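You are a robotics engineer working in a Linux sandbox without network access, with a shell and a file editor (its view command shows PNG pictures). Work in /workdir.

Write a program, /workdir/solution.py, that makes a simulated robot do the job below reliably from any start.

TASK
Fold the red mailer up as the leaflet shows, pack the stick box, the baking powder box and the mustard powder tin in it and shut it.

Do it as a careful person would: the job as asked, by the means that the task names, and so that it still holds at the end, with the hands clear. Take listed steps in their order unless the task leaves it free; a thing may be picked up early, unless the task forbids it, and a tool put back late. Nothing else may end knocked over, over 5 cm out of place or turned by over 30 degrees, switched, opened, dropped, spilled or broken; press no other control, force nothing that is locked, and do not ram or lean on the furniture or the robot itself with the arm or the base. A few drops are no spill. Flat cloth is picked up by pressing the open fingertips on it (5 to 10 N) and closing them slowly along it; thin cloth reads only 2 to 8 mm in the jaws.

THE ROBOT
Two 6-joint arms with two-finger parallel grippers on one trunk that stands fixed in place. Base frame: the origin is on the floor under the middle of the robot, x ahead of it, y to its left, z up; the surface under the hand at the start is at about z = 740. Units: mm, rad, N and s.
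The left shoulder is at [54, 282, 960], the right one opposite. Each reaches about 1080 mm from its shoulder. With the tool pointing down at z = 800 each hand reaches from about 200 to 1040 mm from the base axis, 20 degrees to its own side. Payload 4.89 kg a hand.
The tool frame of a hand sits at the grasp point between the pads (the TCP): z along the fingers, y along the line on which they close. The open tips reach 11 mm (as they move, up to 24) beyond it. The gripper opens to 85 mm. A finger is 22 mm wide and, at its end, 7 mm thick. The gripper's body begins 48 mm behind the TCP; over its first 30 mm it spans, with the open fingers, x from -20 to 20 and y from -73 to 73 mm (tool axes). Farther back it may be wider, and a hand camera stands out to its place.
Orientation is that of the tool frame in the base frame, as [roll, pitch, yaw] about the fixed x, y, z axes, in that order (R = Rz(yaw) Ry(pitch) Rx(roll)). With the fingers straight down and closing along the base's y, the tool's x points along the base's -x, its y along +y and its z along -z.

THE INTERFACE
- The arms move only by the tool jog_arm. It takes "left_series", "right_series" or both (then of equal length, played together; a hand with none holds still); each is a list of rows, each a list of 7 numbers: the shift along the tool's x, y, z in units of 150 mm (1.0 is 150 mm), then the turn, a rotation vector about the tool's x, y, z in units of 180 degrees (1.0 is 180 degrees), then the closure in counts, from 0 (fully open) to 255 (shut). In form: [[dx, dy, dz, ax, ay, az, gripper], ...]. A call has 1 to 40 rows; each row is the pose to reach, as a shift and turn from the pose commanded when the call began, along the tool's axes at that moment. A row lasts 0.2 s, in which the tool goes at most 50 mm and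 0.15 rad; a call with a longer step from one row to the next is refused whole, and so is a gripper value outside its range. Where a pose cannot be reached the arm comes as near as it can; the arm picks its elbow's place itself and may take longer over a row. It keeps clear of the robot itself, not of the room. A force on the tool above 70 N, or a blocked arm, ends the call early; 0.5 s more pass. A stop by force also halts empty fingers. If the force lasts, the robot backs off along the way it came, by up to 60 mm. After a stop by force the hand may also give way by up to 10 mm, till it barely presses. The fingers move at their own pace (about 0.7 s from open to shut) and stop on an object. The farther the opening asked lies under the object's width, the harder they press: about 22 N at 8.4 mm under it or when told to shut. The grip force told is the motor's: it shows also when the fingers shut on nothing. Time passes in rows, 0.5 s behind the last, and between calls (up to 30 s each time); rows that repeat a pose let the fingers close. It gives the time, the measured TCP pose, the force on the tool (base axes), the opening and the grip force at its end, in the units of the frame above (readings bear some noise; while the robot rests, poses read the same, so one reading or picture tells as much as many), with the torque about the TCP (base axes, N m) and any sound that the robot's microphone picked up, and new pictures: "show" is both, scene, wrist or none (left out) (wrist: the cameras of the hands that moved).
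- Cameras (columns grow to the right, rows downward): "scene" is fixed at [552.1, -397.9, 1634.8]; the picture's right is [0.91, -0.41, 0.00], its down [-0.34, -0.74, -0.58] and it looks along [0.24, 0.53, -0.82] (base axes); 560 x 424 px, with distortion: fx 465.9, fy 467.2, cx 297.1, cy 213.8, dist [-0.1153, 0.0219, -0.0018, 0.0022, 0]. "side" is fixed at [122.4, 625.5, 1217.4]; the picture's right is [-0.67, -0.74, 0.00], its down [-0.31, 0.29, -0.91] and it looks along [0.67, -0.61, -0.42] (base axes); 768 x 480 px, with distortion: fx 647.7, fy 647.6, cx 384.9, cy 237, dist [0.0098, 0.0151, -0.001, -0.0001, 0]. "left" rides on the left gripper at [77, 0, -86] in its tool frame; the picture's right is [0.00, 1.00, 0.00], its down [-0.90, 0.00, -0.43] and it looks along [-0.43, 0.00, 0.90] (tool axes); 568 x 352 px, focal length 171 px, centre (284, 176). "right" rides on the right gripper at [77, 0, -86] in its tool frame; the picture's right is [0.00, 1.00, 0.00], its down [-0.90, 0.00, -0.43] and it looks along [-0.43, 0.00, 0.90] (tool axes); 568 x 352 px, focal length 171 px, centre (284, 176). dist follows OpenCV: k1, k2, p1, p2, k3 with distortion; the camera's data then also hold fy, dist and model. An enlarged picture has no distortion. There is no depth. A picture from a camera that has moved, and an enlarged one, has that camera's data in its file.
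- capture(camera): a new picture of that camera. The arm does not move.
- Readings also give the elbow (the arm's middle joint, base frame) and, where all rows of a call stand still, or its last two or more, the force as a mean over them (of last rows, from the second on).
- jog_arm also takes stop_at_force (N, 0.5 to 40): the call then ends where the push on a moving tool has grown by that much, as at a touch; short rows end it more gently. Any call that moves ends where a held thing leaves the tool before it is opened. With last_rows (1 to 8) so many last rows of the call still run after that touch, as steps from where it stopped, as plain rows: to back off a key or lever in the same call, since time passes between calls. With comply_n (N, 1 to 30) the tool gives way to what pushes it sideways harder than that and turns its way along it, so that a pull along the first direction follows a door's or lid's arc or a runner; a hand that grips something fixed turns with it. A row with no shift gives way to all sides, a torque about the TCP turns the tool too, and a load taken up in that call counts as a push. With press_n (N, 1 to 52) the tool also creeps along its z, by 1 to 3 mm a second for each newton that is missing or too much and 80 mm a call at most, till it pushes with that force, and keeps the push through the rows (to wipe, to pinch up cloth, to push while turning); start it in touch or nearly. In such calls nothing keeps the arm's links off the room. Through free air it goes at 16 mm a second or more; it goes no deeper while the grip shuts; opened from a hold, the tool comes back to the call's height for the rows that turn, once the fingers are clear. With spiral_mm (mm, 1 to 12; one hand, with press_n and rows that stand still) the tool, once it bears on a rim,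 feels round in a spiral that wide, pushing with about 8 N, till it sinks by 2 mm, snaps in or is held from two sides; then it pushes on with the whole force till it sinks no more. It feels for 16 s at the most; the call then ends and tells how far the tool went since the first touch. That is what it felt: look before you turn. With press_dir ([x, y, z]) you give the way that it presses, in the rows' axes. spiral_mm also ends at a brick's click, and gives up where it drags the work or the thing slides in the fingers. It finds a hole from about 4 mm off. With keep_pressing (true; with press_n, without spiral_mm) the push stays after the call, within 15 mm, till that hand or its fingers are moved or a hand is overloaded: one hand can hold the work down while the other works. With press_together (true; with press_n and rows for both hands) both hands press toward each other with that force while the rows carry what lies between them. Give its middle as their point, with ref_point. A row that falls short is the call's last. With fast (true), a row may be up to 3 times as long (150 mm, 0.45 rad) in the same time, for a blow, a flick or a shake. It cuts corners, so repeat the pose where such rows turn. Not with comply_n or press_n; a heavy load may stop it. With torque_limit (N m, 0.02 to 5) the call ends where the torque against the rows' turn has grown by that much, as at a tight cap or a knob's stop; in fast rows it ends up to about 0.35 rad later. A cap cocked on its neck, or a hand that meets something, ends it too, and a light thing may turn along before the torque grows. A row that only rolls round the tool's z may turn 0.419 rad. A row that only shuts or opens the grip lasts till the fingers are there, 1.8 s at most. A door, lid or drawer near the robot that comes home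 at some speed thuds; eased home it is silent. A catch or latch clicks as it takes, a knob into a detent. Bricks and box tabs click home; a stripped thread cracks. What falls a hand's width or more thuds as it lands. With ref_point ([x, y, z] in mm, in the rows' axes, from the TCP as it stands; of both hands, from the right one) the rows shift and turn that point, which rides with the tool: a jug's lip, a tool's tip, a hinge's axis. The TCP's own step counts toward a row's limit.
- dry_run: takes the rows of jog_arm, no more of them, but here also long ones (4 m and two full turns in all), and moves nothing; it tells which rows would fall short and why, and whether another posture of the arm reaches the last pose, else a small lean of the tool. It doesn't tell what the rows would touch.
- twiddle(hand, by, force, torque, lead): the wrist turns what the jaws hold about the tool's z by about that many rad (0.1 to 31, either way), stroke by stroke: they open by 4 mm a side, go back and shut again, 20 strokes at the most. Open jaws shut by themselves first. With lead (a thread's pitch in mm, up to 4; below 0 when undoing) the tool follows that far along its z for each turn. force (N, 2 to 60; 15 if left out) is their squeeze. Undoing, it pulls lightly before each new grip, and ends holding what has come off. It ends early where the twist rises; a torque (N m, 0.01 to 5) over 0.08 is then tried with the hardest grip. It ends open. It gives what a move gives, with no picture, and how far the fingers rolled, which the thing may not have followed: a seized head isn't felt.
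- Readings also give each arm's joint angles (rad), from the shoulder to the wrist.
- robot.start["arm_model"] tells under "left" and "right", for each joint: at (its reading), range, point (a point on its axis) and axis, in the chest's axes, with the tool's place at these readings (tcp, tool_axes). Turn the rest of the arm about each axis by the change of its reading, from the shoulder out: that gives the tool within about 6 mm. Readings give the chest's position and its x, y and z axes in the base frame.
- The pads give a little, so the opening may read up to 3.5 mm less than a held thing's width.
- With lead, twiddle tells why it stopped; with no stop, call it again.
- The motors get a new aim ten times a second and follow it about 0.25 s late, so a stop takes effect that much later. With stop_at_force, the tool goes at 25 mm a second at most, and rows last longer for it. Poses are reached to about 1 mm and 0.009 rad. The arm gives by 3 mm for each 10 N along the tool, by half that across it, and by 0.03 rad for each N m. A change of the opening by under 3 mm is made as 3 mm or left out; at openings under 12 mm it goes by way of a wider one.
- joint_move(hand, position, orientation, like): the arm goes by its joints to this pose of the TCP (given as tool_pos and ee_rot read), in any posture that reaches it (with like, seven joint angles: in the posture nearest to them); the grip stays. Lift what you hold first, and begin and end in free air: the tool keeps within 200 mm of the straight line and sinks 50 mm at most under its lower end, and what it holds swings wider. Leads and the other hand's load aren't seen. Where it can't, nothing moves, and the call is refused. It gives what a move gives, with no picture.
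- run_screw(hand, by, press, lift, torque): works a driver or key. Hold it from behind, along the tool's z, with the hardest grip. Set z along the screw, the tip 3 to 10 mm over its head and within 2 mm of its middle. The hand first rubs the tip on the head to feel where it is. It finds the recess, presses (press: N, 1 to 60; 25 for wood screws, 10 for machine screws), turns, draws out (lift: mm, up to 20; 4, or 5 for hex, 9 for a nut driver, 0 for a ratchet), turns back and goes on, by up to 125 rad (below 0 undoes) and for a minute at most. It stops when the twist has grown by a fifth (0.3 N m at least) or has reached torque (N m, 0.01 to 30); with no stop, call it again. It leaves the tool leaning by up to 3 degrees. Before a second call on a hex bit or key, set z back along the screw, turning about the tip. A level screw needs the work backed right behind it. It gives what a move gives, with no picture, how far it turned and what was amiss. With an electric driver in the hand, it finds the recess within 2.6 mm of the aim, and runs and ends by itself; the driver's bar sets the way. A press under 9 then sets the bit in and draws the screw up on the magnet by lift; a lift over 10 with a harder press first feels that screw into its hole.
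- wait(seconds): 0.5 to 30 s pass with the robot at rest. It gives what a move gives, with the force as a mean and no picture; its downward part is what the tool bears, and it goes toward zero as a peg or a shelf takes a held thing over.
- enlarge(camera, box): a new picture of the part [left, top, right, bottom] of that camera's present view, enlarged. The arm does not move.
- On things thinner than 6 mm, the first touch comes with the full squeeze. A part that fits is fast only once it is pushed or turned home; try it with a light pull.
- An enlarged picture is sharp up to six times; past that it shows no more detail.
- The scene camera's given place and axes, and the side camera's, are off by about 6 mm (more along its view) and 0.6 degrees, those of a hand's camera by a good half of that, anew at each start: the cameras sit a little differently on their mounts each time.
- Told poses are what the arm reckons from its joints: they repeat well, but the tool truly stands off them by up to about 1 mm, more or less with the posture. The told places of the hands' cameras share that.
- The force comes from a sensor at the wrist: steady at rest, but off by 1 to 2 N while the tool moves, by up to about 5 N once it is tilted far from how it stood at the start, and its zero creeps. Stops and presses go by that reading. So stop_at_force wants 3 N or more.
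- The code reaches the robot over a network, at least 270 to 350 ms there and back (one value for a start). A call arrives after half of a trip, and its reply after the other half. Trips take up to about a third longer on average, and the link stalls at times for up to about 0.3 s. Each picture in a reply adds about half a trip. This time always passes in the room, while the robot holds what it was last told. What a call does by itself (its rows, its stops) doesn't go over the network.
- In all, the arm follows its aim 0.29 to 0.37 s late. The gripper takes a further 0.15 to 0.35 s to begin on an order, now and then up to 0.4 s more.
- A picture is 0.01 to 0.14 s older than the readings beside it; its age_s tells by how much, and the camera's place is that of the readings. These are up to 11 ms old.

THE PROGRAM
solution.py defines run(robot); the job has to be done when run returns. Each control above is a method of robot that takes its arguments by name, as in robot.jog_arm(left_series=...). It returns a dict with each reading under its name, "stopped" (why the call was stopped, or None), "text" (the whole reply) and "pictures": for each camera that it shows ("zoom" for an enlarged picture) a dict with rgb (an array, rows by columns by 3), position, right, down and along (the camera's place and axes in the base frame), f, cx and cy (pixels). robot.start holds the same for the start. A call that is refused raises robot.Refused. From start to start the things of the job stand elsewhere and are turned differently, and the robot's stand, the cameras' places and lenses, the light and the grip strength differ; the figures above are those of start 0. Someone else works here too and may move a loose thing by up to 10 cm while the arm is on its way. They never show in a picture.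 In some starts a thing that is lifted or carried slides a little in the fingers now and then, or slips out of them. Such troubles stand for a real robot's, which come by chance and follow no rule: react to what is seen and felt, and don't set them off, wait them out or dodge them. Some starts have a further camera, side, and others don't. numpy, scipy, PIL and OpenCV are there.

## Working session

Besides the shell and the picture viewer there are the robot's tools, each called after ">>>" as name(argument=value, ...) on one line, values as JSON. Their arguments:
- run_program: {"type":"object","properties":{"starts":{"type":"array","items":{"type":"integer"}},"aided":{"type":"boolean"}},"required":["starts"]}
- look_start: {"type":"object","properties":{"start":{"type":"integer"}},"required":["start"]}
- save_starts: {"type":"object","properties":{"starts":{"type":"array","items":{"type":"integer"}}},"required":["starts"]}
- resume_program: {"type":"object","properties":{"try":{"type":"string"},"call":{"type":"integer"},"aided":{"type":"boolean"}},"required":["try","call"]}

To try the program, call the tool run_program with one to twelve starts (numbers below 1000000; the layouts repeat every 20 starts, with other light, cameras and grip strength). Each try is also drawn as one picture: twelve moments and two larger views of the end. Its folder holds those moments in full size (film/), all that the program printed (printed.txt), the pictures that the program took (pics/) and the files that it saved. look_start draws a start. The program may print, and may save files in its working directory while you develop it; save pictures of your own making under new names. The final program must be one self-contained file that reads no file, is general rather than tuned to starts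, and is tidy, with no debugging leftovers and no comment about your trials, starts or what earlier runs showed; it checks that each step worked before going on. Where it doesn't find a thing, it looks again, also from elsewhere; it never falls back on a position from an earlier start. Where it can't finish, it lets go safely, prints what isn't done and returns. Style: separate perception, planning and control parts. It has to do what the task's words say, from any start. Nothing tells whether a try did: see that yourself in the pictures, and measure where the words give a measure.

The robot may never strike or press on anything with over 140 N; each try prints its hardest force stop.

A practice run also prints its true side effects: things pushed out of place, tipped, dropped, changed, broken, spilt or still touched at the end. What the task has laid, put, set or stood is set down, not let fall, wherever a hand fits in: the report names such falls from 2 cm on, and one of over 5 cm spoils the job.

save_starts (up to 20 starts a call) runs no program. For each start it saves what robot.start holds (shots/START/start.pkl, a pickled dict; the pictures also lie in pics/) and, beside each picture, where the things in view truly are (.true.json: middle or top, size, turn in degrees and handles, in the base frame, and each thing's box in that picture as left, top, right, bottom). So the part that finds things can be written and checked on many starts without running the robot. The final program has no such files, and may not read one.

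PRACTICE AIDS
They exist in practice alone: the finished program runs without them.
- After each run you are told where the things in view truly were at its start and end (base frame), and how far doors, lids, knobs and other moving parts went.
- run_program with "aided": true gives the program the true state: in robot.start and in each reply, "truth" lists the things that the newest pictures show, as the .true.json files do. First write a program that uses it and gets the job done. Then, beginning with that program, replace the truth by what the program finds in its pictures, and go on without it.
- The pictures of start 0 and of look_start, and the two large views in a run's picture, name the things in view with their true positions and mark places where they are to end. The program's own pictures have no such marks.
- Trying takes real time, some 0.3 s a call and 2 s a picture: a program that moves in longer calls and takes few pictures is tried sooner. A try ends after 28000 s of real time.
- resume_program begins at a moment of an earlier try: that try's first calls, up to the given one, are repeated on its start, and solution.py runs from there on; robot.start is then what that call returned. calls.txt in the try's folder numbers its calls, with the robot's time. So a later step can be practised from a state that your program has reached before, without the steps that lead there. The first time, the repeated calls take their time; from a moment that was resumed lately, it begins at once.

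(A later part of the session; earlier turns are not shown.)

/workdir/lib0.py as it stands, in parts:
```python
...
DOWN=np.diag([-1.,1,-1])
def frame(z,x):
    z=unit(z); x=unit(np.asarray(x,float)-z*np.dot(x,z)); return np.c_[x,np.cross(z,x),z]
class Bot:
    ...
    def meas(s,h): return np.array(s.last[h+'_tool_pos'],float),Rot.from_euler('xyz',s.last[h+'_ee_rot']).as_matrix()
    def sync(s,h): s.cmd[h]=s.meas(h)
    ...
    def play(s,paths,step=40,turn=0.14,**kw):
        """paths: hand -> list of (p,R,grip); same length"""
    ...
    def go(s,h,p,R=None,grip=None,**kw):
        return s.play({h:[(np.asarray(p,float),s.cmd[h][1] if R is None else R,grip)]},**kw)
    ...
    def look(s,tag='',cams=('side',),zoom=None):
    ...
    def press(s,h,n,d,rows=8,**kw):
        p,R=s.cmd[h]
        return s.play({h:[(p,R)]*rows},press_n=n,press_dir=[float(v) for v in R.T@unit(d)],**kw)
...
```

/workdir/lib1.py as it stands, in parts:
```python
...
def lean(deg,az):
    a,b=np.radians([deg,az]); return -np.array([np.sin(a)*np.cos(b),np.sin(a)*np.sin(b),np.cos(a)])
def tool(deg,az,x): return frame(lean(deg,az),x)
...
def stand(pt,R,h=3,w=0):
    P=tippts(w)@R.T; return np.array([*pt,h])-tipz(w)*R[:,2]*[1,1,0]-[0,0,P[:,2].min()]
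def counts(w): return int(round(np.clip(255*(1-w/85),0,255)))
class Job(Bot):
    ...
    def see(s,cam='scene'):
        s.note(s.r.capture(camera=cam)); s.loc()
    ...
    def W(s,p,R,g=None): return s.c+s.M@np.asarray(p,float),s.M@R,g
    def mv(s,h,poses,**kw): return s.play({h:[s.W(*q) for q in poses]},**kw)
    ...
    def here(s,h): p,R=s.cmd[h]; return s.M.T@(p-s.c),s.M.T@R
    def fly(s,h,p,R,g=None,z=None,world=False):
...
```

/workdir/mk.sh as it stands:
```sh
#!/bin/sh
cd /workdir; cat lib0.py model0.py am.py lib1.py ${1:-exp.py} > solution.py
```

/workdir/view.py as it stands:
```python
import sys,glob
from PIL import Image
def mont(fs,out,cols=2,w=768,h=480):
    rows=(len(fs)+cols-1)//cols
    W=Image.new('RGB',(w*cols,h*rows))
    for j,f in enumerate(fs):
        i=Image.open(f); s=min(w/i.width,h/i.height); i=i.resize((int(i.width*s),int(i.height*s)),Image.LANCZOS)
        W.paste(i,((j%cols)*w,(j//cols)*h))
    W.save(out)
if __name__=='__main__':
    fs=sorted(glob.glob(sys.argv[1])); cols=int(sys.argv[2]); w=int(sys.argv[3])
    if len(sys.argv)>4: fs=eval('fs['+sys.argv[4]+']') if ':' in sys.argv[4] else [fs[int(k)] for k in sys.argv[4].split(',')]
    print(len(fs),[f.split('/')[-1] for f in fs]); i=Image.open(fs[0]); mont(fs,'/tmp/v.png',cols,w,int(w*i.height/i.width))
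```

View /tmp/v.png

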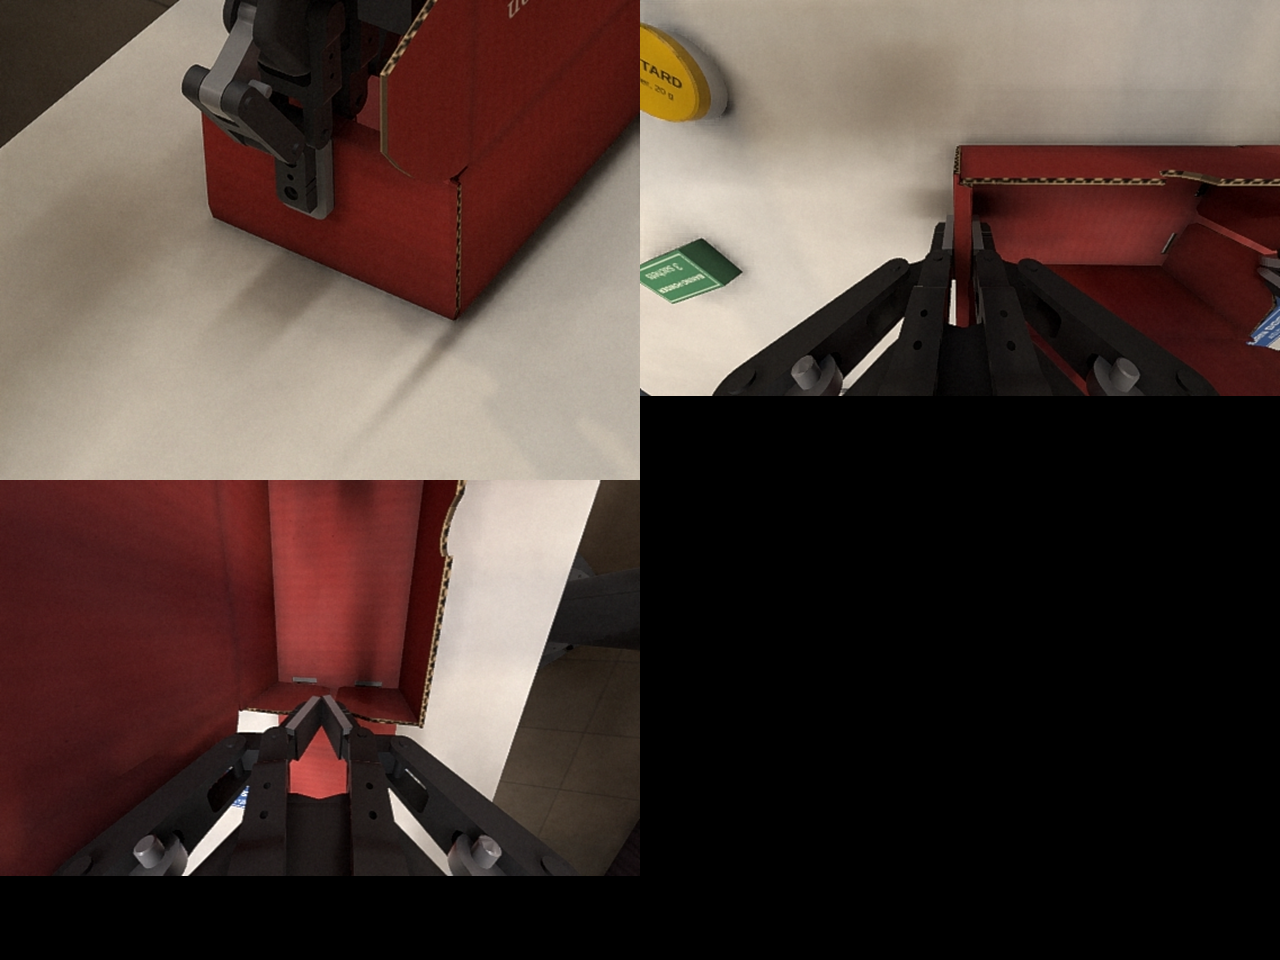

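```bash
cd /workdir; cat >> lib1.py <<'EOF'
def zoom(b,h,pt,half):
    p,R=b.meas(h); C=p+R@[77,0,-86]; d=R.T@(b.W(pt,R)[0]-C); z=d@[-.43,0,.9]; u=284+171*d[1]/z; v=176+171*(d@[-.9,0,-.43])/z; w=171*half/z; k=w*.62
    return b.r.enlarge(camera=h,box=[int(u-w),int(v-k),int(u+w),int(v+k)])
EOF
cat > exp.py <<'EOF'
def run(robot):
    b=Job(robot); b.p('start'); h='left'
    b.go(h,b.cmd[h][0]+[0,0,60],step=15); b.sync(h); b.see(); b.p('up')
    R=tool(25,180,[0,0,1]); b.fly(h,[-20,-8,60],R,255,z=120); b.see(); b.p('look')
    b.r.capture(camera=h); zoom(b,h,(92,-30,5),30); zoom(b,h,(92,30,5),30); zoom(b,h,(92,-45,65),30)
    R=tool(0,0,[-1,0,0]); b.fly(h,[-190,-45,40],R,255,z=120)
    zoom(b,h,(-238,-30,3),30)
    R=tool(0,0,[0,-1,0]); b.fly(h,[-150,-20,40],R,255,z=60); b.r.capture(camera=h)
EOF
./mk.sh
```

```text
(no output)
```

>>> resume_program(try="030_start3", call=208, aided=true)

```text
start 3: the program ran to its end; ended at 500 s after 14 calls; force stops 0; side effects: gift box right side is still touched; gift box right inner is still touched; picture: runs/032_start3/film.png
truly, at the start (base frame, mm): red mailer middle [589.0, -41.0, 741.0], turned -79.0 degrees; stick box middle [727.0, 240.0, 749.0], turned 179.0 degrees; red mailer inside top [593.0, -40.0, 743.0], turned -79.0 degrees; baking powder box middle [676.0, -363.0, 749.0], turned -67.0 degrees; mustard powder tin middle [510.0, -275.0, 749.0], turned 58.0 degrees; red mailer right inner wall middle [627.0, -243.0, 741.0], turned to 0.0 degrees (shut 90.0, open 0.0); red mailer left inner wall middle [550.0, 160.0, 741.0], turned to 0.0 degrees (shut 90.0, open 0.0); red mailer right front ear middle [524.0, -176.0, 741.0], turned to -0.0 degrees (shut 90.0, open 0.0);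 red mailer left back ear middle [653.0, 94.0, 741.0], turned to 0.0 degrees (shut 90.0, open 0.0); red mailer right wall top middle [621.0, -207.0, 741.0], turned to 0.0 degrees (shut 90.0, open 0.0); red mailer left wall top middle [557.0, 125.0, 741.0], turned to 0.0 degrees (shut 90.0, open 0.0); red mailer left lid wing middle [743.0, 102.0, 741.0], turned to 0.0 degrees (shut 90.0, open 0.0); red mailer left outer wall middle [564.0, 89.0, 741.0], turned to -0.0 degrees (shut 90.0, open 0.0); red mailer right outer wall middle [614.0, -171.0, 741.0], turned to -0.0 degrees (shut 90.0, open 0.0); red mailer left front ear middle [479.0, 60.0, 741.0], turned to -0.0 degrees (shut 90.0, open 0.0); red mailer right back ear middle [698.0, -142.0, 741.0], turned to 0.0 degrees (shut 90.0, open 0.0)
truly, at the end (base frame, mm): red mailer middle [605.0, 5.0, 742.0], turned -89.0 degrees; stick box middle [715.0, 233.0, 749.0], turned 180.0 degrees; red mailer inside top [609.0, 6.0, 743.0], turned -89.0 degrees; baking powder box middle [676.0, -363.0, 749.0], turned -67.0 degrees; mustard powder tin middle [510.0, -275.0, 749.0], turned 58.0 degrees; red mailer right wall top middle [607.0, -89.0, 810.0], turned to 58.7 degrees (shut 90.0, open 0.0); red mailer right inner wall middle [607.0, -86.0, 779.0], turned to 120.8 degrees (shut 90.0, open 0.0); red mailer right outer wall middle [607.0, -93.0, 775.0], turned to 90.4 degrees (shut 90.0, open 0.0); red mailer right front ear middle [576.0, -90.0, 773.0], turned to 89.9 degrees (shut 90.0, open 0.0); red mailer right back ear middle [638.0, -89.0, 773.0], turned to 89.9 degrees (shut 90.0, open 0.0); red mailer left outer wall middle [603.0, 137.0, 742.0], turned to 0.2 degrees (shut 90.0, open 0.0); red mailer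 left wall top middle [602.0, 174.0, 742.0], turned to -0.5 degrees (shut 90.0, open 0.0); red mailer left front ear middle [573.0, 102.0, 773.0], turned to 85.7 degrees (shut 90.0, open 0.0); red mailer left inner wall middle [601.0, 211.0, 742.0], turned to 0.4 degrees (shut 90.0, open 0.0); red mailer left back ear middle [634.0, 103.0, 773.0], turned to 85.1 degrees (shut 90.0, open 0.0); red mailer right lid wing middle [662.0, -105.0, 863.0], turned to 2.8 degrees (shut 90.0, open 0.0)
truly, parts that move: red mailer right inner wall turns from 90 (shut) to 0 (open) degrees: 0 at the start, 0 to 124.2 on the way, 120.8 at the end; red mailer left inner wall turns from 90 (shut) to 0 (open) degrees: 0 at the start, 0 to 0.4 on the way, 0.4 at the end; red mailer right front ear turns from 90 (shut) to 0 (open) degrees: -0 at the start, -0 to 89.9 on the way, 89.9 at the end; red mailer left back ear turns from 90 (shut) to 0 (open) degrees: 0 at the start, 0 to 86.2 on the way, 85.1 at the end; red mailer right wall top turns from 90 (shut) to 0 (open) degrees: 0 at the start, 0 to 58.7 on the way, 58.7 at the end; red mailer left wall top turns from 90 (shut) to 0 (open) degrees: 0 at the start, -0.5 to 0 on the way, -0.5 at the end; red mailer left lid wing turns from 90 (shut) to 0 (open) degrees: 0 at the start, 0 to 0 on the way, -0 at the end; red mailer left outer wall turns from 90 (shut) to 0 (open) degrees: -0 at the start, -0 to 0.3 on the way, 0.2 at the end
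start F [5.1 0.7 2.9] ([606.0, 3.0, 741.0], -89.0, 0) back=91 bearL=86 fearL=88 front=91 innerR=123 outerR=90 topR=56 wingR=-1
  STOP stopped in row 4 (left hand): the held thing left the tool; the commanded pose is now the measured one
up F [-0.5  0.   1.1] ([605.0, 5.0, 742.0], -89.0, 0) back=91 bearL=85 fearL=86 front=91 innerR=122 lid=-2 outerR=90 topR=58
look F [-0.7 -0.3  0.4]  back=91 bearL=85 fearL=86 front=91 innerR=122 lid=-2 outerR=90 topR=58
```

```bash
cd /workdir; python3 view.py 'runs/032_start3/pics/*.png' 2 640 -6:
```

```text
6 ['269_left.png', '270_zoom.png', '271_zoom.png', '272_zoom.png', '275_zoom.png', '277_left.png']
```

View /tmp/v.png

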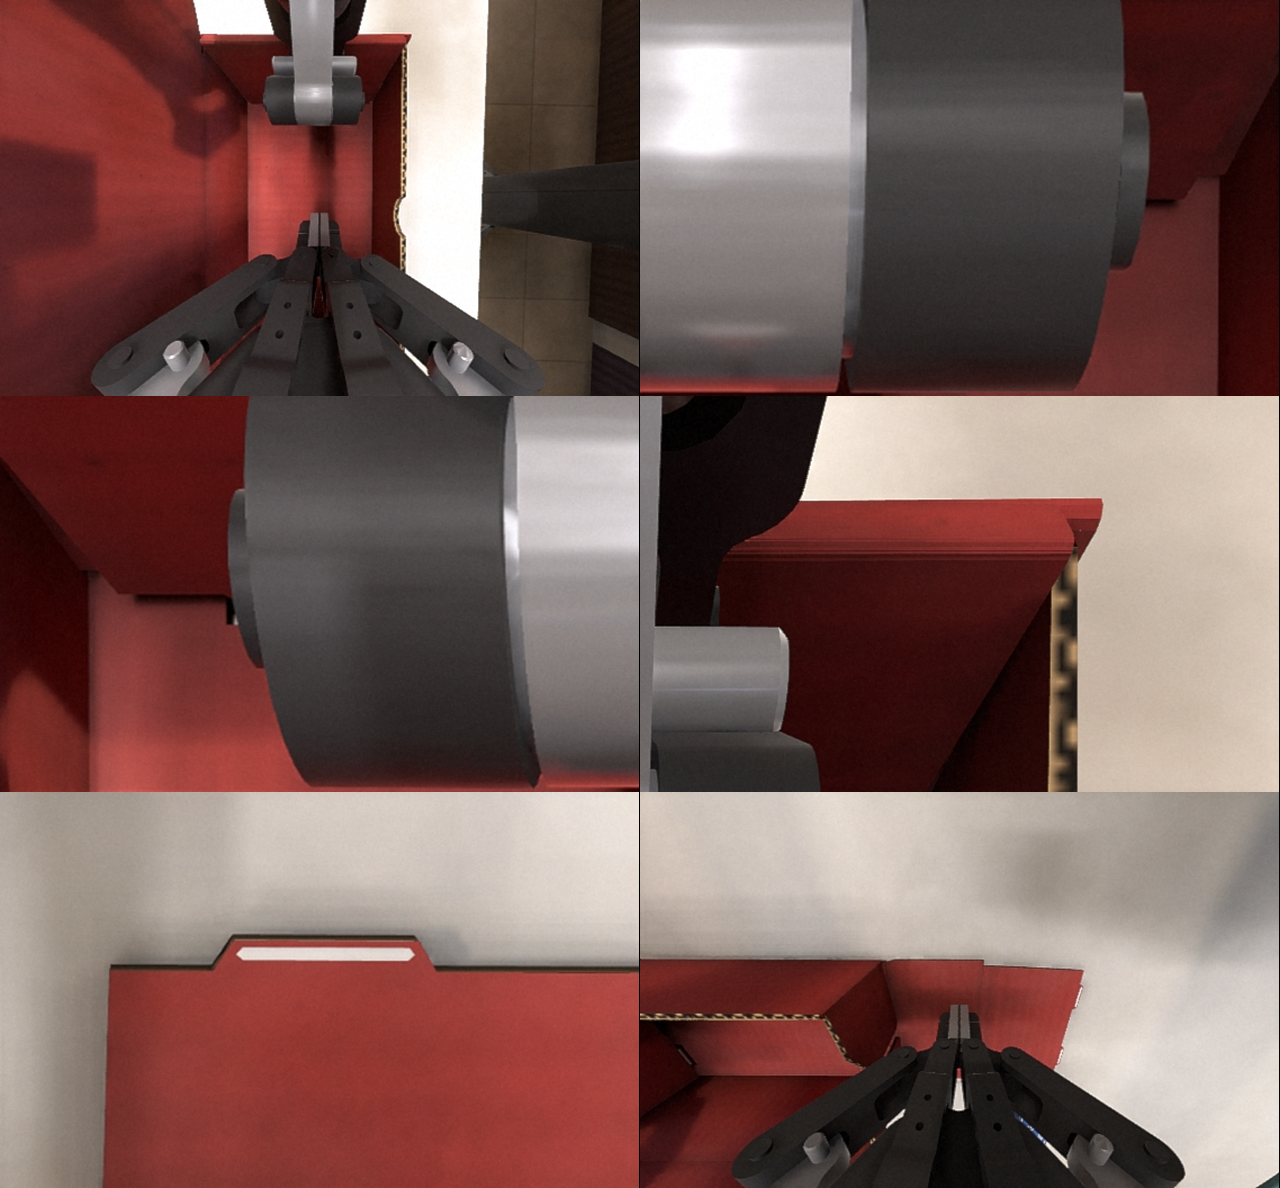

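```bash
cd /workdir; cat > exp.py <<'EOF'
def run(robot):
    b=Job(robot); b.p('start'); h='right'; s=1; k='R'
    def q(t): b.p(t); print(b.last[h+'_gripper_width'],b.here(h)[0],[l for l in b.last['text'].split('\n') if 'sound' in l.lower() or 'click' in l or 'hear' in l])
    X=b.here(h)[0][0]
    b.play({h:[(*b.cmd[h],counts(13))]*3}); q('loose')
    R=frame(lean(24,-90),[0,-1,0]); P=lambda z:stand((X,12),R,z,12)
    b.mv(h,[(P(28),R)],step=5,turn=.06); q('tilt')
    b.mv(h,[(P(4),R)],step=2,stop_at_force=10); q('touch')
    for n in (20,30,40):
        b.press(h,n,[0,0,-1],rows=4); q(f'{n}N')
    b.look('',zoom=(b.W((100,0,40),DOWN)[0],120),cams=('scene',))
    b.mv(h,[(b.here(h)[0]+[0,0,8],R)]); b.sync(h); q('up')
    b.play({h:[(*b.cmd[h],counts(50))]*3}); q('open')
EOF
./mk.sh
```

```text
(no output)
```

>>> resume_program(try="030_start3", call=208, aided=true)

```text
start 3: the program ran to its end; ended at 497 s after 10 calls; force stops 0; side effects: gift box left back ear is still touched; gift box right roll is still touched; gift box right inner is still touched; gift box left front ear is still touched; picture: runs/033_start3/film.png
truly, at the start (base frame, mm): red mailer middle [589.0, -41.0, 741.0], turned -79.0 degrees; stick box middle [727.0, 240.0, 749.0], turned 179.0 degrees; red mailer inside top [593.0, -40.0, 743.0], turned -79.0 degrees; baking powder box middle [676.0, -363.0, 749.0], turned -67.0 degrees; mustard powder tin middle [510.0, -275.0, 749.0], turned 58.0 degrees; red mailer right inner wall middle [627.0, -243.0, 741.0], turned to 0.0 degrees (shut 90.0, open 0.0); red mailer left inner wall middle [550.0, 160.0, 741.0], turned to 0.0 degrees (shut 90.0, open 0.0); red mailer right front ear middle [524.0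, -176.0, 741.0], turned to -0.0 degrees (shut 90.0, open 0.0); red mailer left back ear middle [653.0, 94.0, 741.0], turned to 0.0 degrees (shut 90.0, open 0.0); red mailer right wall top middle [621.0, -207.0, 741.0], turned to 0.0 degrees (shut 90.0, open 0.0); red mailer left wall top middle [557.0, 125.0, 741.0], turned to 0.0 degrees (shut 90.0, open 0.0); red mailer left lid wing middle [743.0, 102.0, 741.0], turned to 0.0 degrees (shut 90.0, open 0.0); red mailer left outer wall middle [564.0, 89.0, 741.0], turned to -0.0 degrees (shut 90.0, open 0.0); red mailer right outer wall middle [614.0, -171.0, 741.0], turned to -0.0 degrees (shut 90.0, open 0.0); red mailer left front ear middle [479.0, 60.0, 741.0], turned to -0.0 degrees (shut 90.0, open 0.0); red mailer right back ear middle [698.0, -142.0, 741.0], turned to 0.0 degrees (shut 90.0, open 0.0)
truly, at the end (base frame, mm): red mailer middle [612.0, 3.0, 741.0], turned -86.0 degrees; stick box middle [715.0, 233.0, 749.0], turned 180.0 degrees; red mailer inside top [616.0, 4.0, 743.0], turned -86.0 degrees; baking powder box middle [676.0, -363.0, 749.0], turned -67.0 degrees; mustard powder tin middle [510.0, -275.0, 749.0], turned 58.0 degrees; red mailer right outer wall middle [619.0, -94.0, 775.0], turned to 90.4 degrees (shut 90.0, open 0.0); red mailer right inner wall middle [618.0, -77.0, 781.0], turned to 100.6 degrees (shut 90.0, open 0.0); red mailer right front ear middle [588.0, -93.0, 773.0], turned to 90.0 degrees (shut 90.0, open 0.0); red mailer right wall top middle [619.0, -91.0, 810.0], turned to 58.7 degrees (shut 90.0, open 0.0); red mailer left back ear middle [636.0, 101.0, 773.0], turned to 87.7 degrees (shut 90.0, open 0.0); red mailer left front ear middle [575.0, 97.0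, 773.0], turned to 88.0 degrees (shut 90.0, open 0.0); red mailer left outer wall middle [603.0, 135.0, 742.0], turned to 0.4 degrees (shut 90.0, open 0.0); red mailer left lid wing middle [661.0, 119.0, 863.0], turned to -0.1 degrees (shut 90.0, open 0.0); red mailer left wall top middle [601.0, 172.0, 742.0], turned to -0.5 degrees (shut 90.0, open 0.0); red mailer front wall middle [557.0, 0.0, 775.0], turned to 91.3 degrees (shut 90.0, open 0.0); red mailer right lid wing middle [675.0, -104.0, 863.0], turned to 0.8 degrees (shut 90.0, open 0.0)
truly, parts that move: red mailer right inner wall turns from 90 (shut) to 0 (open) degrees: 0 at the start, 0 to 124.2 on the way, 100.6 at the end; red mailer left inner wall turns from 90 (shut) to 0 (open) degrees: 0 at the start, 0 to 0 on the way, 0 at the end; red mailer right front ear turns from 90 (shut) to 0 (open) degrees: -0 at the start, -0 to 90 on the way, 90 at the end; red mailer left back ear turns from 90 (shut) to 0 (open) degrees: 0 at the start, 0 to 87.7 on the way, 87.7 at the end; red mailer right wall top turns from 90 (shut) to 0 (open) degrees: 0 at the start, 0 to 65.6 on the way, 58.7 at the end; red mailer left wall top turns from 90 (shut) to 0 (open) degrees: 0 at the start, -0.5 to 0 on the way, -0.5 at the end; red mailer left lid wing turns from 90 (shut) to 0 (open) degrees: 0 at the start, -0.1 to 0 on the way, -0.1 at the end; red mailer left outer wall turns from 90 (shut) to 0 (open) degrees: -0 at the start, -0 to 0.4 on the way, 0.4 at the end
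start F [5.1 0.7 2.9] ([606.0, 3.0, 741.0], -89.0, 0) back=91 bearL=86 fearL=88 front=91 innerR=123 outerR=90 topR=56 wingR=-1
loose F [-3.  -0.2  0.5]  back=91 bearL=86 fearL=88 front=91 innerR=122 outerR=90 topR=53
13.2 [94.8 -7.4 55.7] []
tilt F [ 2.8 -2.4  0.9] ([612.0, 3.0, 741.0], -86.0, 0) back=91 bearL=87 fearL=88 front=91 innerR=124 outerR=90 topR=49
14.0 [94.8  2.  54.9] []
touch F [ 0.4  0.7 -0.7] ([612.0, 3.0, 742.0], -86.0, 0) back=91 bearL=87 fearL=88 front=91 innerR=124 outerR=90 topR=50
14.4 [92.5  2.  42.1] []
20N F [ 4.3 -1.1 11.7] ([612.0, 3.0, 741.0], -86.0, 0) back=91 bearL=88 fearL=88 front=91 innerR=123 outerR=90 topR=52
14.0 [93.   2.1 34.5] []
30N F [ 5.9 -3.2 28.6]  back=91 bearL=88 fearL=88 front=91 innerR=118 outerR=90 topR=58
14.0 [92.6  2.  33.1] []
40N F [ 6.3 -3.3 39.9]  back=91 bearL=88 fearL=88 front=91 innerR=112 outerR=90 topR=63
14.8 [92.5  1.9 32.2] []
 [612.0, 3.0, 741.0] -86.0 0 BW=91 FW=91 LBE=88 LFE=88 RIW=111 ROW=90 RWT=64
up F [ 3.2 -0.8 21.5]  back=91 bearL=88 fearL=88 front=91 innerR=110 outerR=90 topR=66
14.4 [92.7  1.9 32. ] []
open F [1.4 1.1 3. ]  back=91 bearL=88 fearL=88 front=91 innerR=101 outerR=90 topR=59
49.6 [92.7  1.9 32. ] []
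```

```bash
cd /workdir; cat > exp.py <<'EOF'
def run(robot):
    b=Job(robot); h='right'
    Rc=np.array([[0,1,0],[-.9,0,-.43],[-.43,0,.9]]).T; Rc=Rot.from_matrix(Rc).as_matrix()
    Rw=np.array([[0,-1,0],[1,0,0],[0,0,-1.]]).T@np.diag([-1,1,1]) ; Rw=np.c_[np.cross([1,0,0],[0,0,-1.]),[1,0,0],[0,0,-1]]
    R=Rw@Rc.T
    for C,half,pts in (((94,-35,135),22,[(94,-30,3),(97,-57,3)]),((170,-30,135),45,[(170,-40,3)]),((235,-30,135),30,[(235,-35,3)])):
        b.fly(h,np.array(C)-R@[77,0,-86],R,0,z=0)
        for p in pts: zoom(b,h,p,half)
    b.fly(h,np.array((30,-30,90))-R@[77,0,-86]+[0,0,45],R,0,z=0); zoom(b,h,(94,-30,3),25)
    b.fly(h,np.array((160,-30,135))-R@[77,0,-86],R,0,z=0); zoom(b,h,(94,-30,3),25)
    b.see(); print(b.c,b.M); 
    for n,t in b.truth.items(): print(n,{k:v for k,v in t.items() if k not in('name','box')})
EOF
./mk.sh
```

```text
(no output)
```

>>> run_program(starts=[3], aided=true)

```text
start 3: the program ran to its end; ended at 21 s after 13 calls; force stops 0; side effects: none; picture: runs/034_start3/film.png
truly, at the start (base frame, mm): red mailer middle [589.0, -41.0, 741.0], turned -79.0 degrees; stick box middle [727.0, 240.0, 749.0], turned 179.0 degrees; red mailer inside top [593.0, -40.0, 743.0], turned -79.0 degrees; baking powder box middle [676.0, -363.0, 749.0], turned -67.0 degrees; mustard powder tin middle [510.0, -275.0, 749.0], turned 58.0 degrees; red mailer right inner wall middle [627.0, -243.0, 741.0], turned to 0.0 degrees (shut 90.0, open 0.0); red mailer left inner wall middle [550.0, 160.0, 741.0], turned to 0.0 degrees (shut 90.0, open 0.0); red mailer right front ear middle [524.0, -176.0, 741.0], turned to -0.0 degrees (shut 90.0, open 0.0); red mailer left back ear middle [653.0, 94.0, 741.0], turned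 to 0.0 degrees (shut 90.0, open 0.0); red mailer right wall top middle [621.0, -207.0, 741.0], turned to 0.0 degrees (shut 90.0, open 0.0); red mailer left wall top middle [557.0, 125.0, 741.0], turned to 0.0 degrees (shut 90.0, open 0.0); red mailer left lid wing middle [743.0, 102.0, 741.0], turned to 0.0 degrees (shut 90.0, open 0.0); red mailer left outer wall middle [564.0, 89.0, 741.0], turned to -0.0 degrees (shut 90.0, open 0.0); red mailer right outer wall middle [614.0, -171.0, 741.0], turned to -0.0 degrees (shut 90.0, open 0.0); red mailer left front ear middle [479.0, 60.0, 741.0], turned to -0.0 degrees (shut 90.0, open 0.0); red mailer right back ear middle [698.0, -142.0, 741.0], turned to 0.0 degrees (shut 90.0, open 0.0)
truly, at the end (base frame, mm): red mailer middle [589.0, -41.0, 741.0], turned -79.0 degrees; stick box middle [727.0, 240.0, 749.0], turned 179.0 degrees; red mailer inside top [593.0, -40.0, 743.0], turned -79.0 degrees; baking powder box middle [676.0, -363.0, 749.0], turned -67.0 degrees; mustard powder tin middle [510.0, -275.0, 749.0], turned 58.0 degrees; red mailer right inner wall middle [627.0, -243.0, 741.0], turned to 0.0 degrees (shut 90.0, open 0.0); red mailer right wall top middle [621.0, -207.0, 741.0], turned to 0.0 degrees (shut 90.0, open 0.0); red mailer right outer wall middle [614.0, -171.0, 741.0], turned to -0.0 degrees (shut 90.0, open 0.0); red mailer right front ear middle [524.0, -176.0, 741.0], turned to -0.0 degrees (shut 90.0, open 0.0); red mailer right back ear middle [698.0, -142.0, 741.0], turned to 0.0 degrees (shut 90.0, open 0.0); red mailer front wall middle [501.0, -58.0, 741.0], turned to 0.0 degrees (shut 90.0, open 0.0); red mailer right lid wing middle [785.0, -117.0, 741.0], turned to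 0.0 degrees (shut 90.0, open 0.0); red mailer back wall middle [677.0, -24.0, 741.0], turned to -0.0 degrees (shut 90.0, open 0.0); red mailer lid middle [764.0, -7.0, 741.0], turned to -0.0 degrees (shut 90.0, open 0.0); red mailer left inner wall middle [550.0, 160.0, 741.0], turned to 0.0 degrees (shut 90.0, open 0.0); red mailer left front ear middle [479.0, 60.0, 741.0], turned to -0.0 degrees (shut 90.0, open 0.0)
truly, parts that move: red mailer right inner wall turns from 90 (shut) to 0 (open) degrees: 0 at the start, 0 to 0 on the way, 0 at the end; red mailer left inner wall turns from 90 (shut) to 0 (open) degrees: 0 at the start, 0 to 0 on the way, 0 at the end; red mailer right front ear turns from 90 (shut) to 0 (open) degrees: -0 at the start, -0 to -0 on the way, -0 at the end; red mailer left back ear turns from 90 (shut) to 0 (open) degrees: 0 at the start, 0 to 0 on the way, 0 at the end; red mailer right wall top turns from 90 (shut) to 0 (open) degrees: 0 at the start, 0 to 0 on the way, 0 at the end; red mailer left wall top turns from 90 (shut) to 0 (open) degrees: 0 at the start, 0 to 0 on the way, 0 at the end; red mailer left lid wing turns from 90 (shut) to 0 (open) degrees: 0 at the start, 0 to 0 on the way, 0 at the end; red mailer left outer wall turns from 90 (shut) to 0 (open) degrees: -0 at the start, -0 to -0 on the way, -0 at the end
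centre': [727.0, 240.0, 749.0], 'size': [120.0, 36.0, 18.0], 'yaw': 179.0, 'tilt': 0, 'foot_top_z': [740.0, 758.0]}
inside {'top': [593.0, -40.0, 743.0], 'size': [152.0, 86.0], 'yaw': -79.0}
baking powder box {'centre': [676.0, -363.0, 749.0], 'size': [75.0, 48.0, 18.0], 'yaw': -67.0, 'tilt': 0, 'foot_top_z': [740.0, 758.0]}
mustard powder tin {'centre': [510.0, -275.0, 749.0], 'size': [51.0, 51.0, 18.0], 'yaw': 58.0, 'tilt': 0, 'foot_top_z': [740.0, 758.0]}
right inner wall {'centre': [627.0, -243.0, 741.0], 'handles': [[632.0, -267.0, 741.0]], 'moves': 'turns', 'axis': [-0.98, -0.19, 0.0], 'pivot': [621.0, -210.0, 741.0], 'now': 0.0, 'shut_open': [90.0, 0.0]}
right wall top {'centre': [621.0, -207.0, 741.0], 'moves': 'turns', 'axis': [-0.98, -0.19, 0.0], 'pivot': [620.0, -203.0, 741.0], 'now': 0.0, 'shut_open': [90.0, 0.0]}
right outer wall {'centre': [614.0, -171.0, 741.0], 'moves': 'turns', 'axis': [-0.98, -0.19, 0.0], 'pivot': [607.0, -138.0, 741.0], 'now': -0.0, 'shut_open': [90.0, 0.0]}
right front ear {'centre': [524.0, -176.0, 741.0], 'handles': [[532.0, -194.0, 741.0]], 'moves': 'turns', 'axis': [-0.98, -0.19, 0.0], 'pivot': [517.0, -151.0, 741.0], 'now': -0.0, 'shut_open': [90.0, 0.0]}
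right back ear {'centre': [698.0, -142.0, 741.0], 'handles': [[698.0, -162.0, 741.0]], 'moves': 'turns', 'axis': [-0.98, -0.19, 0.0], 'pivot': [696.0, -117.0, 741.0], 'now': 0.0, 'shut_open': [90.0, 0.0]}
front wall {'centre': [501.0, -58.0, 741.0], 'moves': 'turns', 'axis': [-0.19, 0.98, 0.0], 'pivot': [533.0, -52.0, 741.0], 'now': 0.0, 'shut_open': [90.0, 0.0]}
right lid wing {'centre': [785.0, -117.0, 741.0], 'handles': [[801.0, -140.0, 741.0]], 'moves': 'turns', 'axis': [-0.98, -0.19, 0.0], 'pivot': [779.0, -93.0, 741.0], 'now': 0.0, 'shut_open': [90.0, 0.0]}
back wall {'centre': [677.0, -24.0, 741.0], 'moves': 'turns', 'axis': [0.19, -0.98, 0.0], 'pivot': [644.0, -30.0, 741.0], 'now': -0.0, 'shut_open': [90.0, 0.0]}
lid {'centre': [764.0, -7.0, 741.0], 'moves': 'turns', 'axis': [0.19, -0.98, 0.0], 'pivot': [710.0, -18.0, 741.0], 'now': -0.0, 'shut_open': [90.0, 0.0]}
left inner wall {'centre': [550.0, 160.0, 741.0], 'handles': [[545.0, 185.0, 741.0]], 'moves': 'turns', 'axis': [0.98, 0.19, 0.0], 'pivot': [556.0, 128.0, 741.0], 'now': 0.0, 'shut_open': [90.0, 0.0]}
left front ear {'centre': [479.0, 60.0, 741.0], 'handles': [[479.0, 80.0, 741.0]], 'moves': 'turns', 'axis': [0.98, 0.19, 0.0], 'pivot': [482.0, 35.0, 741.0], 'now': -0.0, 'shut_open': [90.0, 0.0]}
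```

```bash
cd /workdir; python3 view.py 'runs/034_start3/pics/*zoom.png' 2 700 -6:
```

```text
6 ['003_zoom.png', '005_zoom.png', '007_zoom.png', '010_zoom.png', '012_zoom.png', '015_zoom.png']
```

View /tmp/v.png

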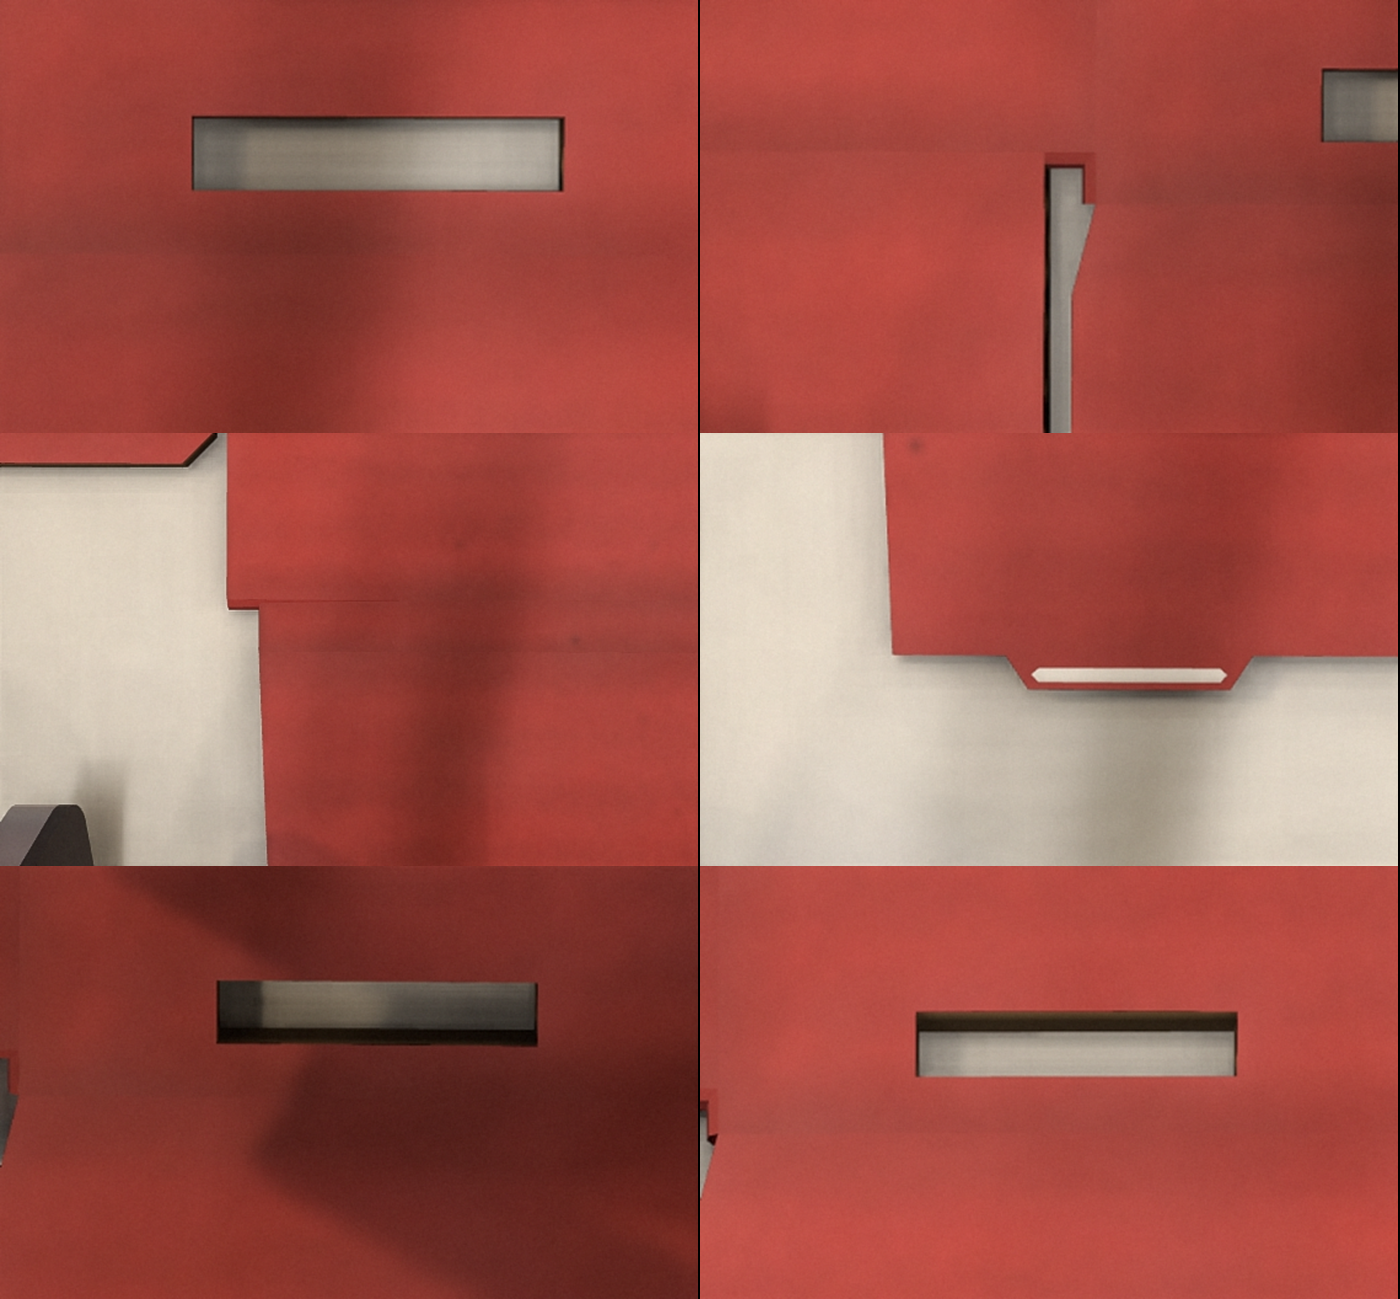

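```bash
cd /workdir; tail -11 runs/033_start3/calls.txt | head -8; cat > exp.py <<'EOF'
def run(robot):
    b=Job(robot); b.p('start'); h='right'; s=1; k='R'
    def q(t): b.p(t); print(b.last[h+'_gripper_width'],b.here(h)[0],[l for l in b.last['text'].split('\n') if 'sound' in l.lower() or 'click' in l or 'hear' in l])
    b.grip[h]=counts(13); b.press(h,35,[0,0,-1],rows=3); q('35')
    b.grip[h]=255; b.press(h,35,[0,0,-1],rows=6); q('shut')
    b.press(h,45,[0,0,-1],rows=6); q('45')
    b.grip[h]=counts(16); b.press(h,35,[0,0,-1],rows=6); q('loose')
    b.mv(h,[(b.here(h)[0]+[0,0,16],b.here(h)[1])]); b.sync(h); q('up')
    b.play({h:[(*b.cmd[h],counts(50))]*3}); q('open')
    b.look('',zoom=(b.W((100,0,40),DOWN)[0],120),cams=('scene',))
EOF
./mk.sh
```

```text
208 478.3 s capture
209 478.8 s capture
210 481.4 s jog_arm
211 483.9 s jog_arm
212 486.8 s jog_arm
213 488.5 s jog_arm
214 490.4 s jog_arm
215 492.2 s jog_arm
```

>>> resume_program(try="033_start3", call=214, aided=true)

```text
start 3: the program ran to its end; ended at 505 s after 9 calls; force stops 0; side effects: gift box left back ear is still touched; gift box left front ear is still touched; gift box left dust is still touched; picture: runs/035_start3/film.png
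truly, at the start (base frame, mm): red mailer middle [589.0, -41.0, 741.0], turned -79.0 degrees; stick box middle [727.0, 240.0, 749.0], turned 179.0 degrees; red mailer inside top [593.0, -40.0, 743.0], turned -79.0 degrees; baking powder box middle [676.0, -363.0, 749.0], turned -67.0 degrees; mustard powder tin middle [510.0, -275.0, 749.0], turned 58.0 degrees; red mailer right inner wall middle [627.0, -243.0, 741.0], turned to 0.0 degrees (shut 90.0, open 0.0); red mailer left inner wall middle [550.0, 160.0, 741.0], turned to 0.0 degrees (shut 90.0, open 0.0); red mailer right front ear middle [524.0, -176.0, 741.0], turned to -0.0 degrees (shut 90.0, open 0.0); red mailer left back ear middle [653.0, 94.0, 741.0], turned to 0.0 degrees (shut 90.0, open 0.0); red mailer right wall top middle [621.0, -207.0, 741.0], turned to 0.0 degrees (shut 90.0, open 0.0); red mailer left wall top middle [557.0, 125.0, 741.0], turned to 0.0 degrees (shut 90.0, open 0.0); red mailer left lid wing middle [743.0, 102.0, 741.0], turned to 0.0 degrees (shut 90.0, open 0.0); red mailer left outer wall middle [564.0, 89.0, 741.0], turned to -0.0 degrees (shut 90.0, open 0.0); red mailer right outer wall middle [614.0, -171.0, 741.0], turned to -0.0 degrees (shut 90.0, open 0.0); red mailer left front ear middle [479.0, 60.0, 741.0], turned to -0.0 degrees (shut 90.0, open 0.0); red mailer right back ear middle [698.0, -142.0, 741.0], turned to 0.0 degrees (shut 90.0, open 0.0)
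truly, at the end (base frame, mm): red mailer middle [612.0, 4.0, 742.0], turned -86.0 degrees; stick box middle [715.0, 233.0, 749.0], turned 180.0 degrees; red mailer inside top [616.0, 4.0, 743.0], turned -86.0 degrees; baking powder box middle [676.0, -363.0, 749.0], turned -67.0 degrees; mustard powder tin middle [510.0, -275.0, 749.0], turned 58.0 degrees; red mailer right inner wall middle [618.0, -87.0, 776.0], turned to 88.1 degrees (shut 90.0, open 0.0); red mailer right outer wall middle [619.0, -94.0, 775.0], turned to 90.1 degrees (shut 90.0, open 0.0); red mailer right front ear middle [588.0, -93.0, 773.0], turned to 89.7 degrees (shut 90.0, open 0.0); red mailer right wall top middle [619.0, -91.0, 809.0], turned to 91.3 degrees (shut 90.0, open 0.0); red mailer left back ear middle [636.0, 101.0, 773.0], turned to 87.8 degrees (shut 90.0, open 0.0); red mailer left front ear middle [575.0, 97.0, 773.0], turned to 88.1 degrees (shut 90.0, open 0.0); red mailer left outer wall middle [603.0, 135.0, 742.0], turned to 0.4 degrees (shut 90.0, open 0.0); red mailer left lid wing middle [661.0, 119.0, 863.0], turned to -1.4 degrees (shut 90.0, open 0.0); red mailer left wall top middle [601.0, 172.0, 742.0], turned to -0.4 degrees (shut 90.0, open 0.0); red mailer front wall middle [557.0, 0.0, 775.0], turned to 91.2 degrees (shut 90.0, open 0.0); red mailer right lid wing middle [669.0, -104.0, 864.0], turned to 14.9 degrees (shut 90.0, open 0.0)
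truly, parts that move: red mailer right inner wall turns from 90 (shut) to 0 (open) degrees: 0 at the start, 0 to 124.2 on the way, 88.1 at the end; red mailer left inner wall turns from 90 (shut) to 0 (open) degrees: 0 at the start, 0 to 0 on the way, 0 at the end; red mailer right front ear turns from 90 (shut) to 0 (open) degrees: -0 at the start, -0 to 89.7 on the way, 89.7 at the end; red mailer left back ear turns from 90 (shut) to 0 (open) degrees: 0 at the start, 0 to 87.9 on the way, 87.8 at the end; red mailer right wall top turns from 90 (shut) to 0 (open) degrees: 0 at the start, 0 to 92.3 on the way, 91.3 at the end; red mailer left wall top turns from 90 (shut) to 0 (open) degrees: 0 at the start, -0.5 to 0 on the way, -0.4 at the end; red mailer left lid wing turns from 90 (shut) to 0 (open) degrees: 0 at the start, -1.4 to 0 on the way, -1.4 at the end; red mailer left outer wall turns from 90 (shut) to 0 (open) degrees: -0 at the start, -0 to 0.4 on the way, 0.4 at the end
start F [ 5.8 -3.5 28.6] ([612.0, 3.0, 741.0], -86.0, 0) back=91 bearL=88 fearL=88 front=91 innerR=117 outerR=90 topR=58
35 F [ 6.  -3.2 35.6]  back=91 bearL=88 fearL=88 front=91 innerR=113 outerR=90 topR=62
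14.4 [92.3 -8.9 32.5] []
shut F [10.1 -2.4 34.8]  back=91 bearL=88 fearL=88 front=91 innerR=115 outerR=90 topR=65
10.0 [94.4 -8.9 32. ] []
45 F [11.2 -4.7 40.2] ([612.0, 4.0, 741.0], -86.0, 0) back=91 bearL=88 fearL=88 front=91 innerR=111 outerR=90 topR=69 wingL=-1 wingR=15
10.0 [94.5 -8.8 31.5] []
loose F [ 7.8 -1.8 34.5]  back=91 bearL=88 fearL=88 front=91 innerR=88 outerR=90 topR=92 wingL=-1 wingR=15
16.4 [92.8 -8.9 29.3] ['heard: click, click']
up F [3.6 2.2 2.1]  back=91 bearL=88 fearL=88 front=91 innerR=88 outerR=90 topR=92 wingL=-1 wingR=15
16.4 [92.7 -8.8 30.5] []
open F [ 0.7 -0.2 -0.8] ([612.0, 4.0, 742.0], -86.0, 0) back=91 bearL=88 fearL=88 front=91 innerR=88 outerR=90 topR=91 wingL=-1 wingR=15
50.4 [92.7 -8.8 30.5] []
 [612.0, 4.0, 742.0] -86.0 0 BW=91 FW=91 LBE=88 LFE=88 LLW=-1 RIW=88 RLW=15 ROW=90 RWT=91
```

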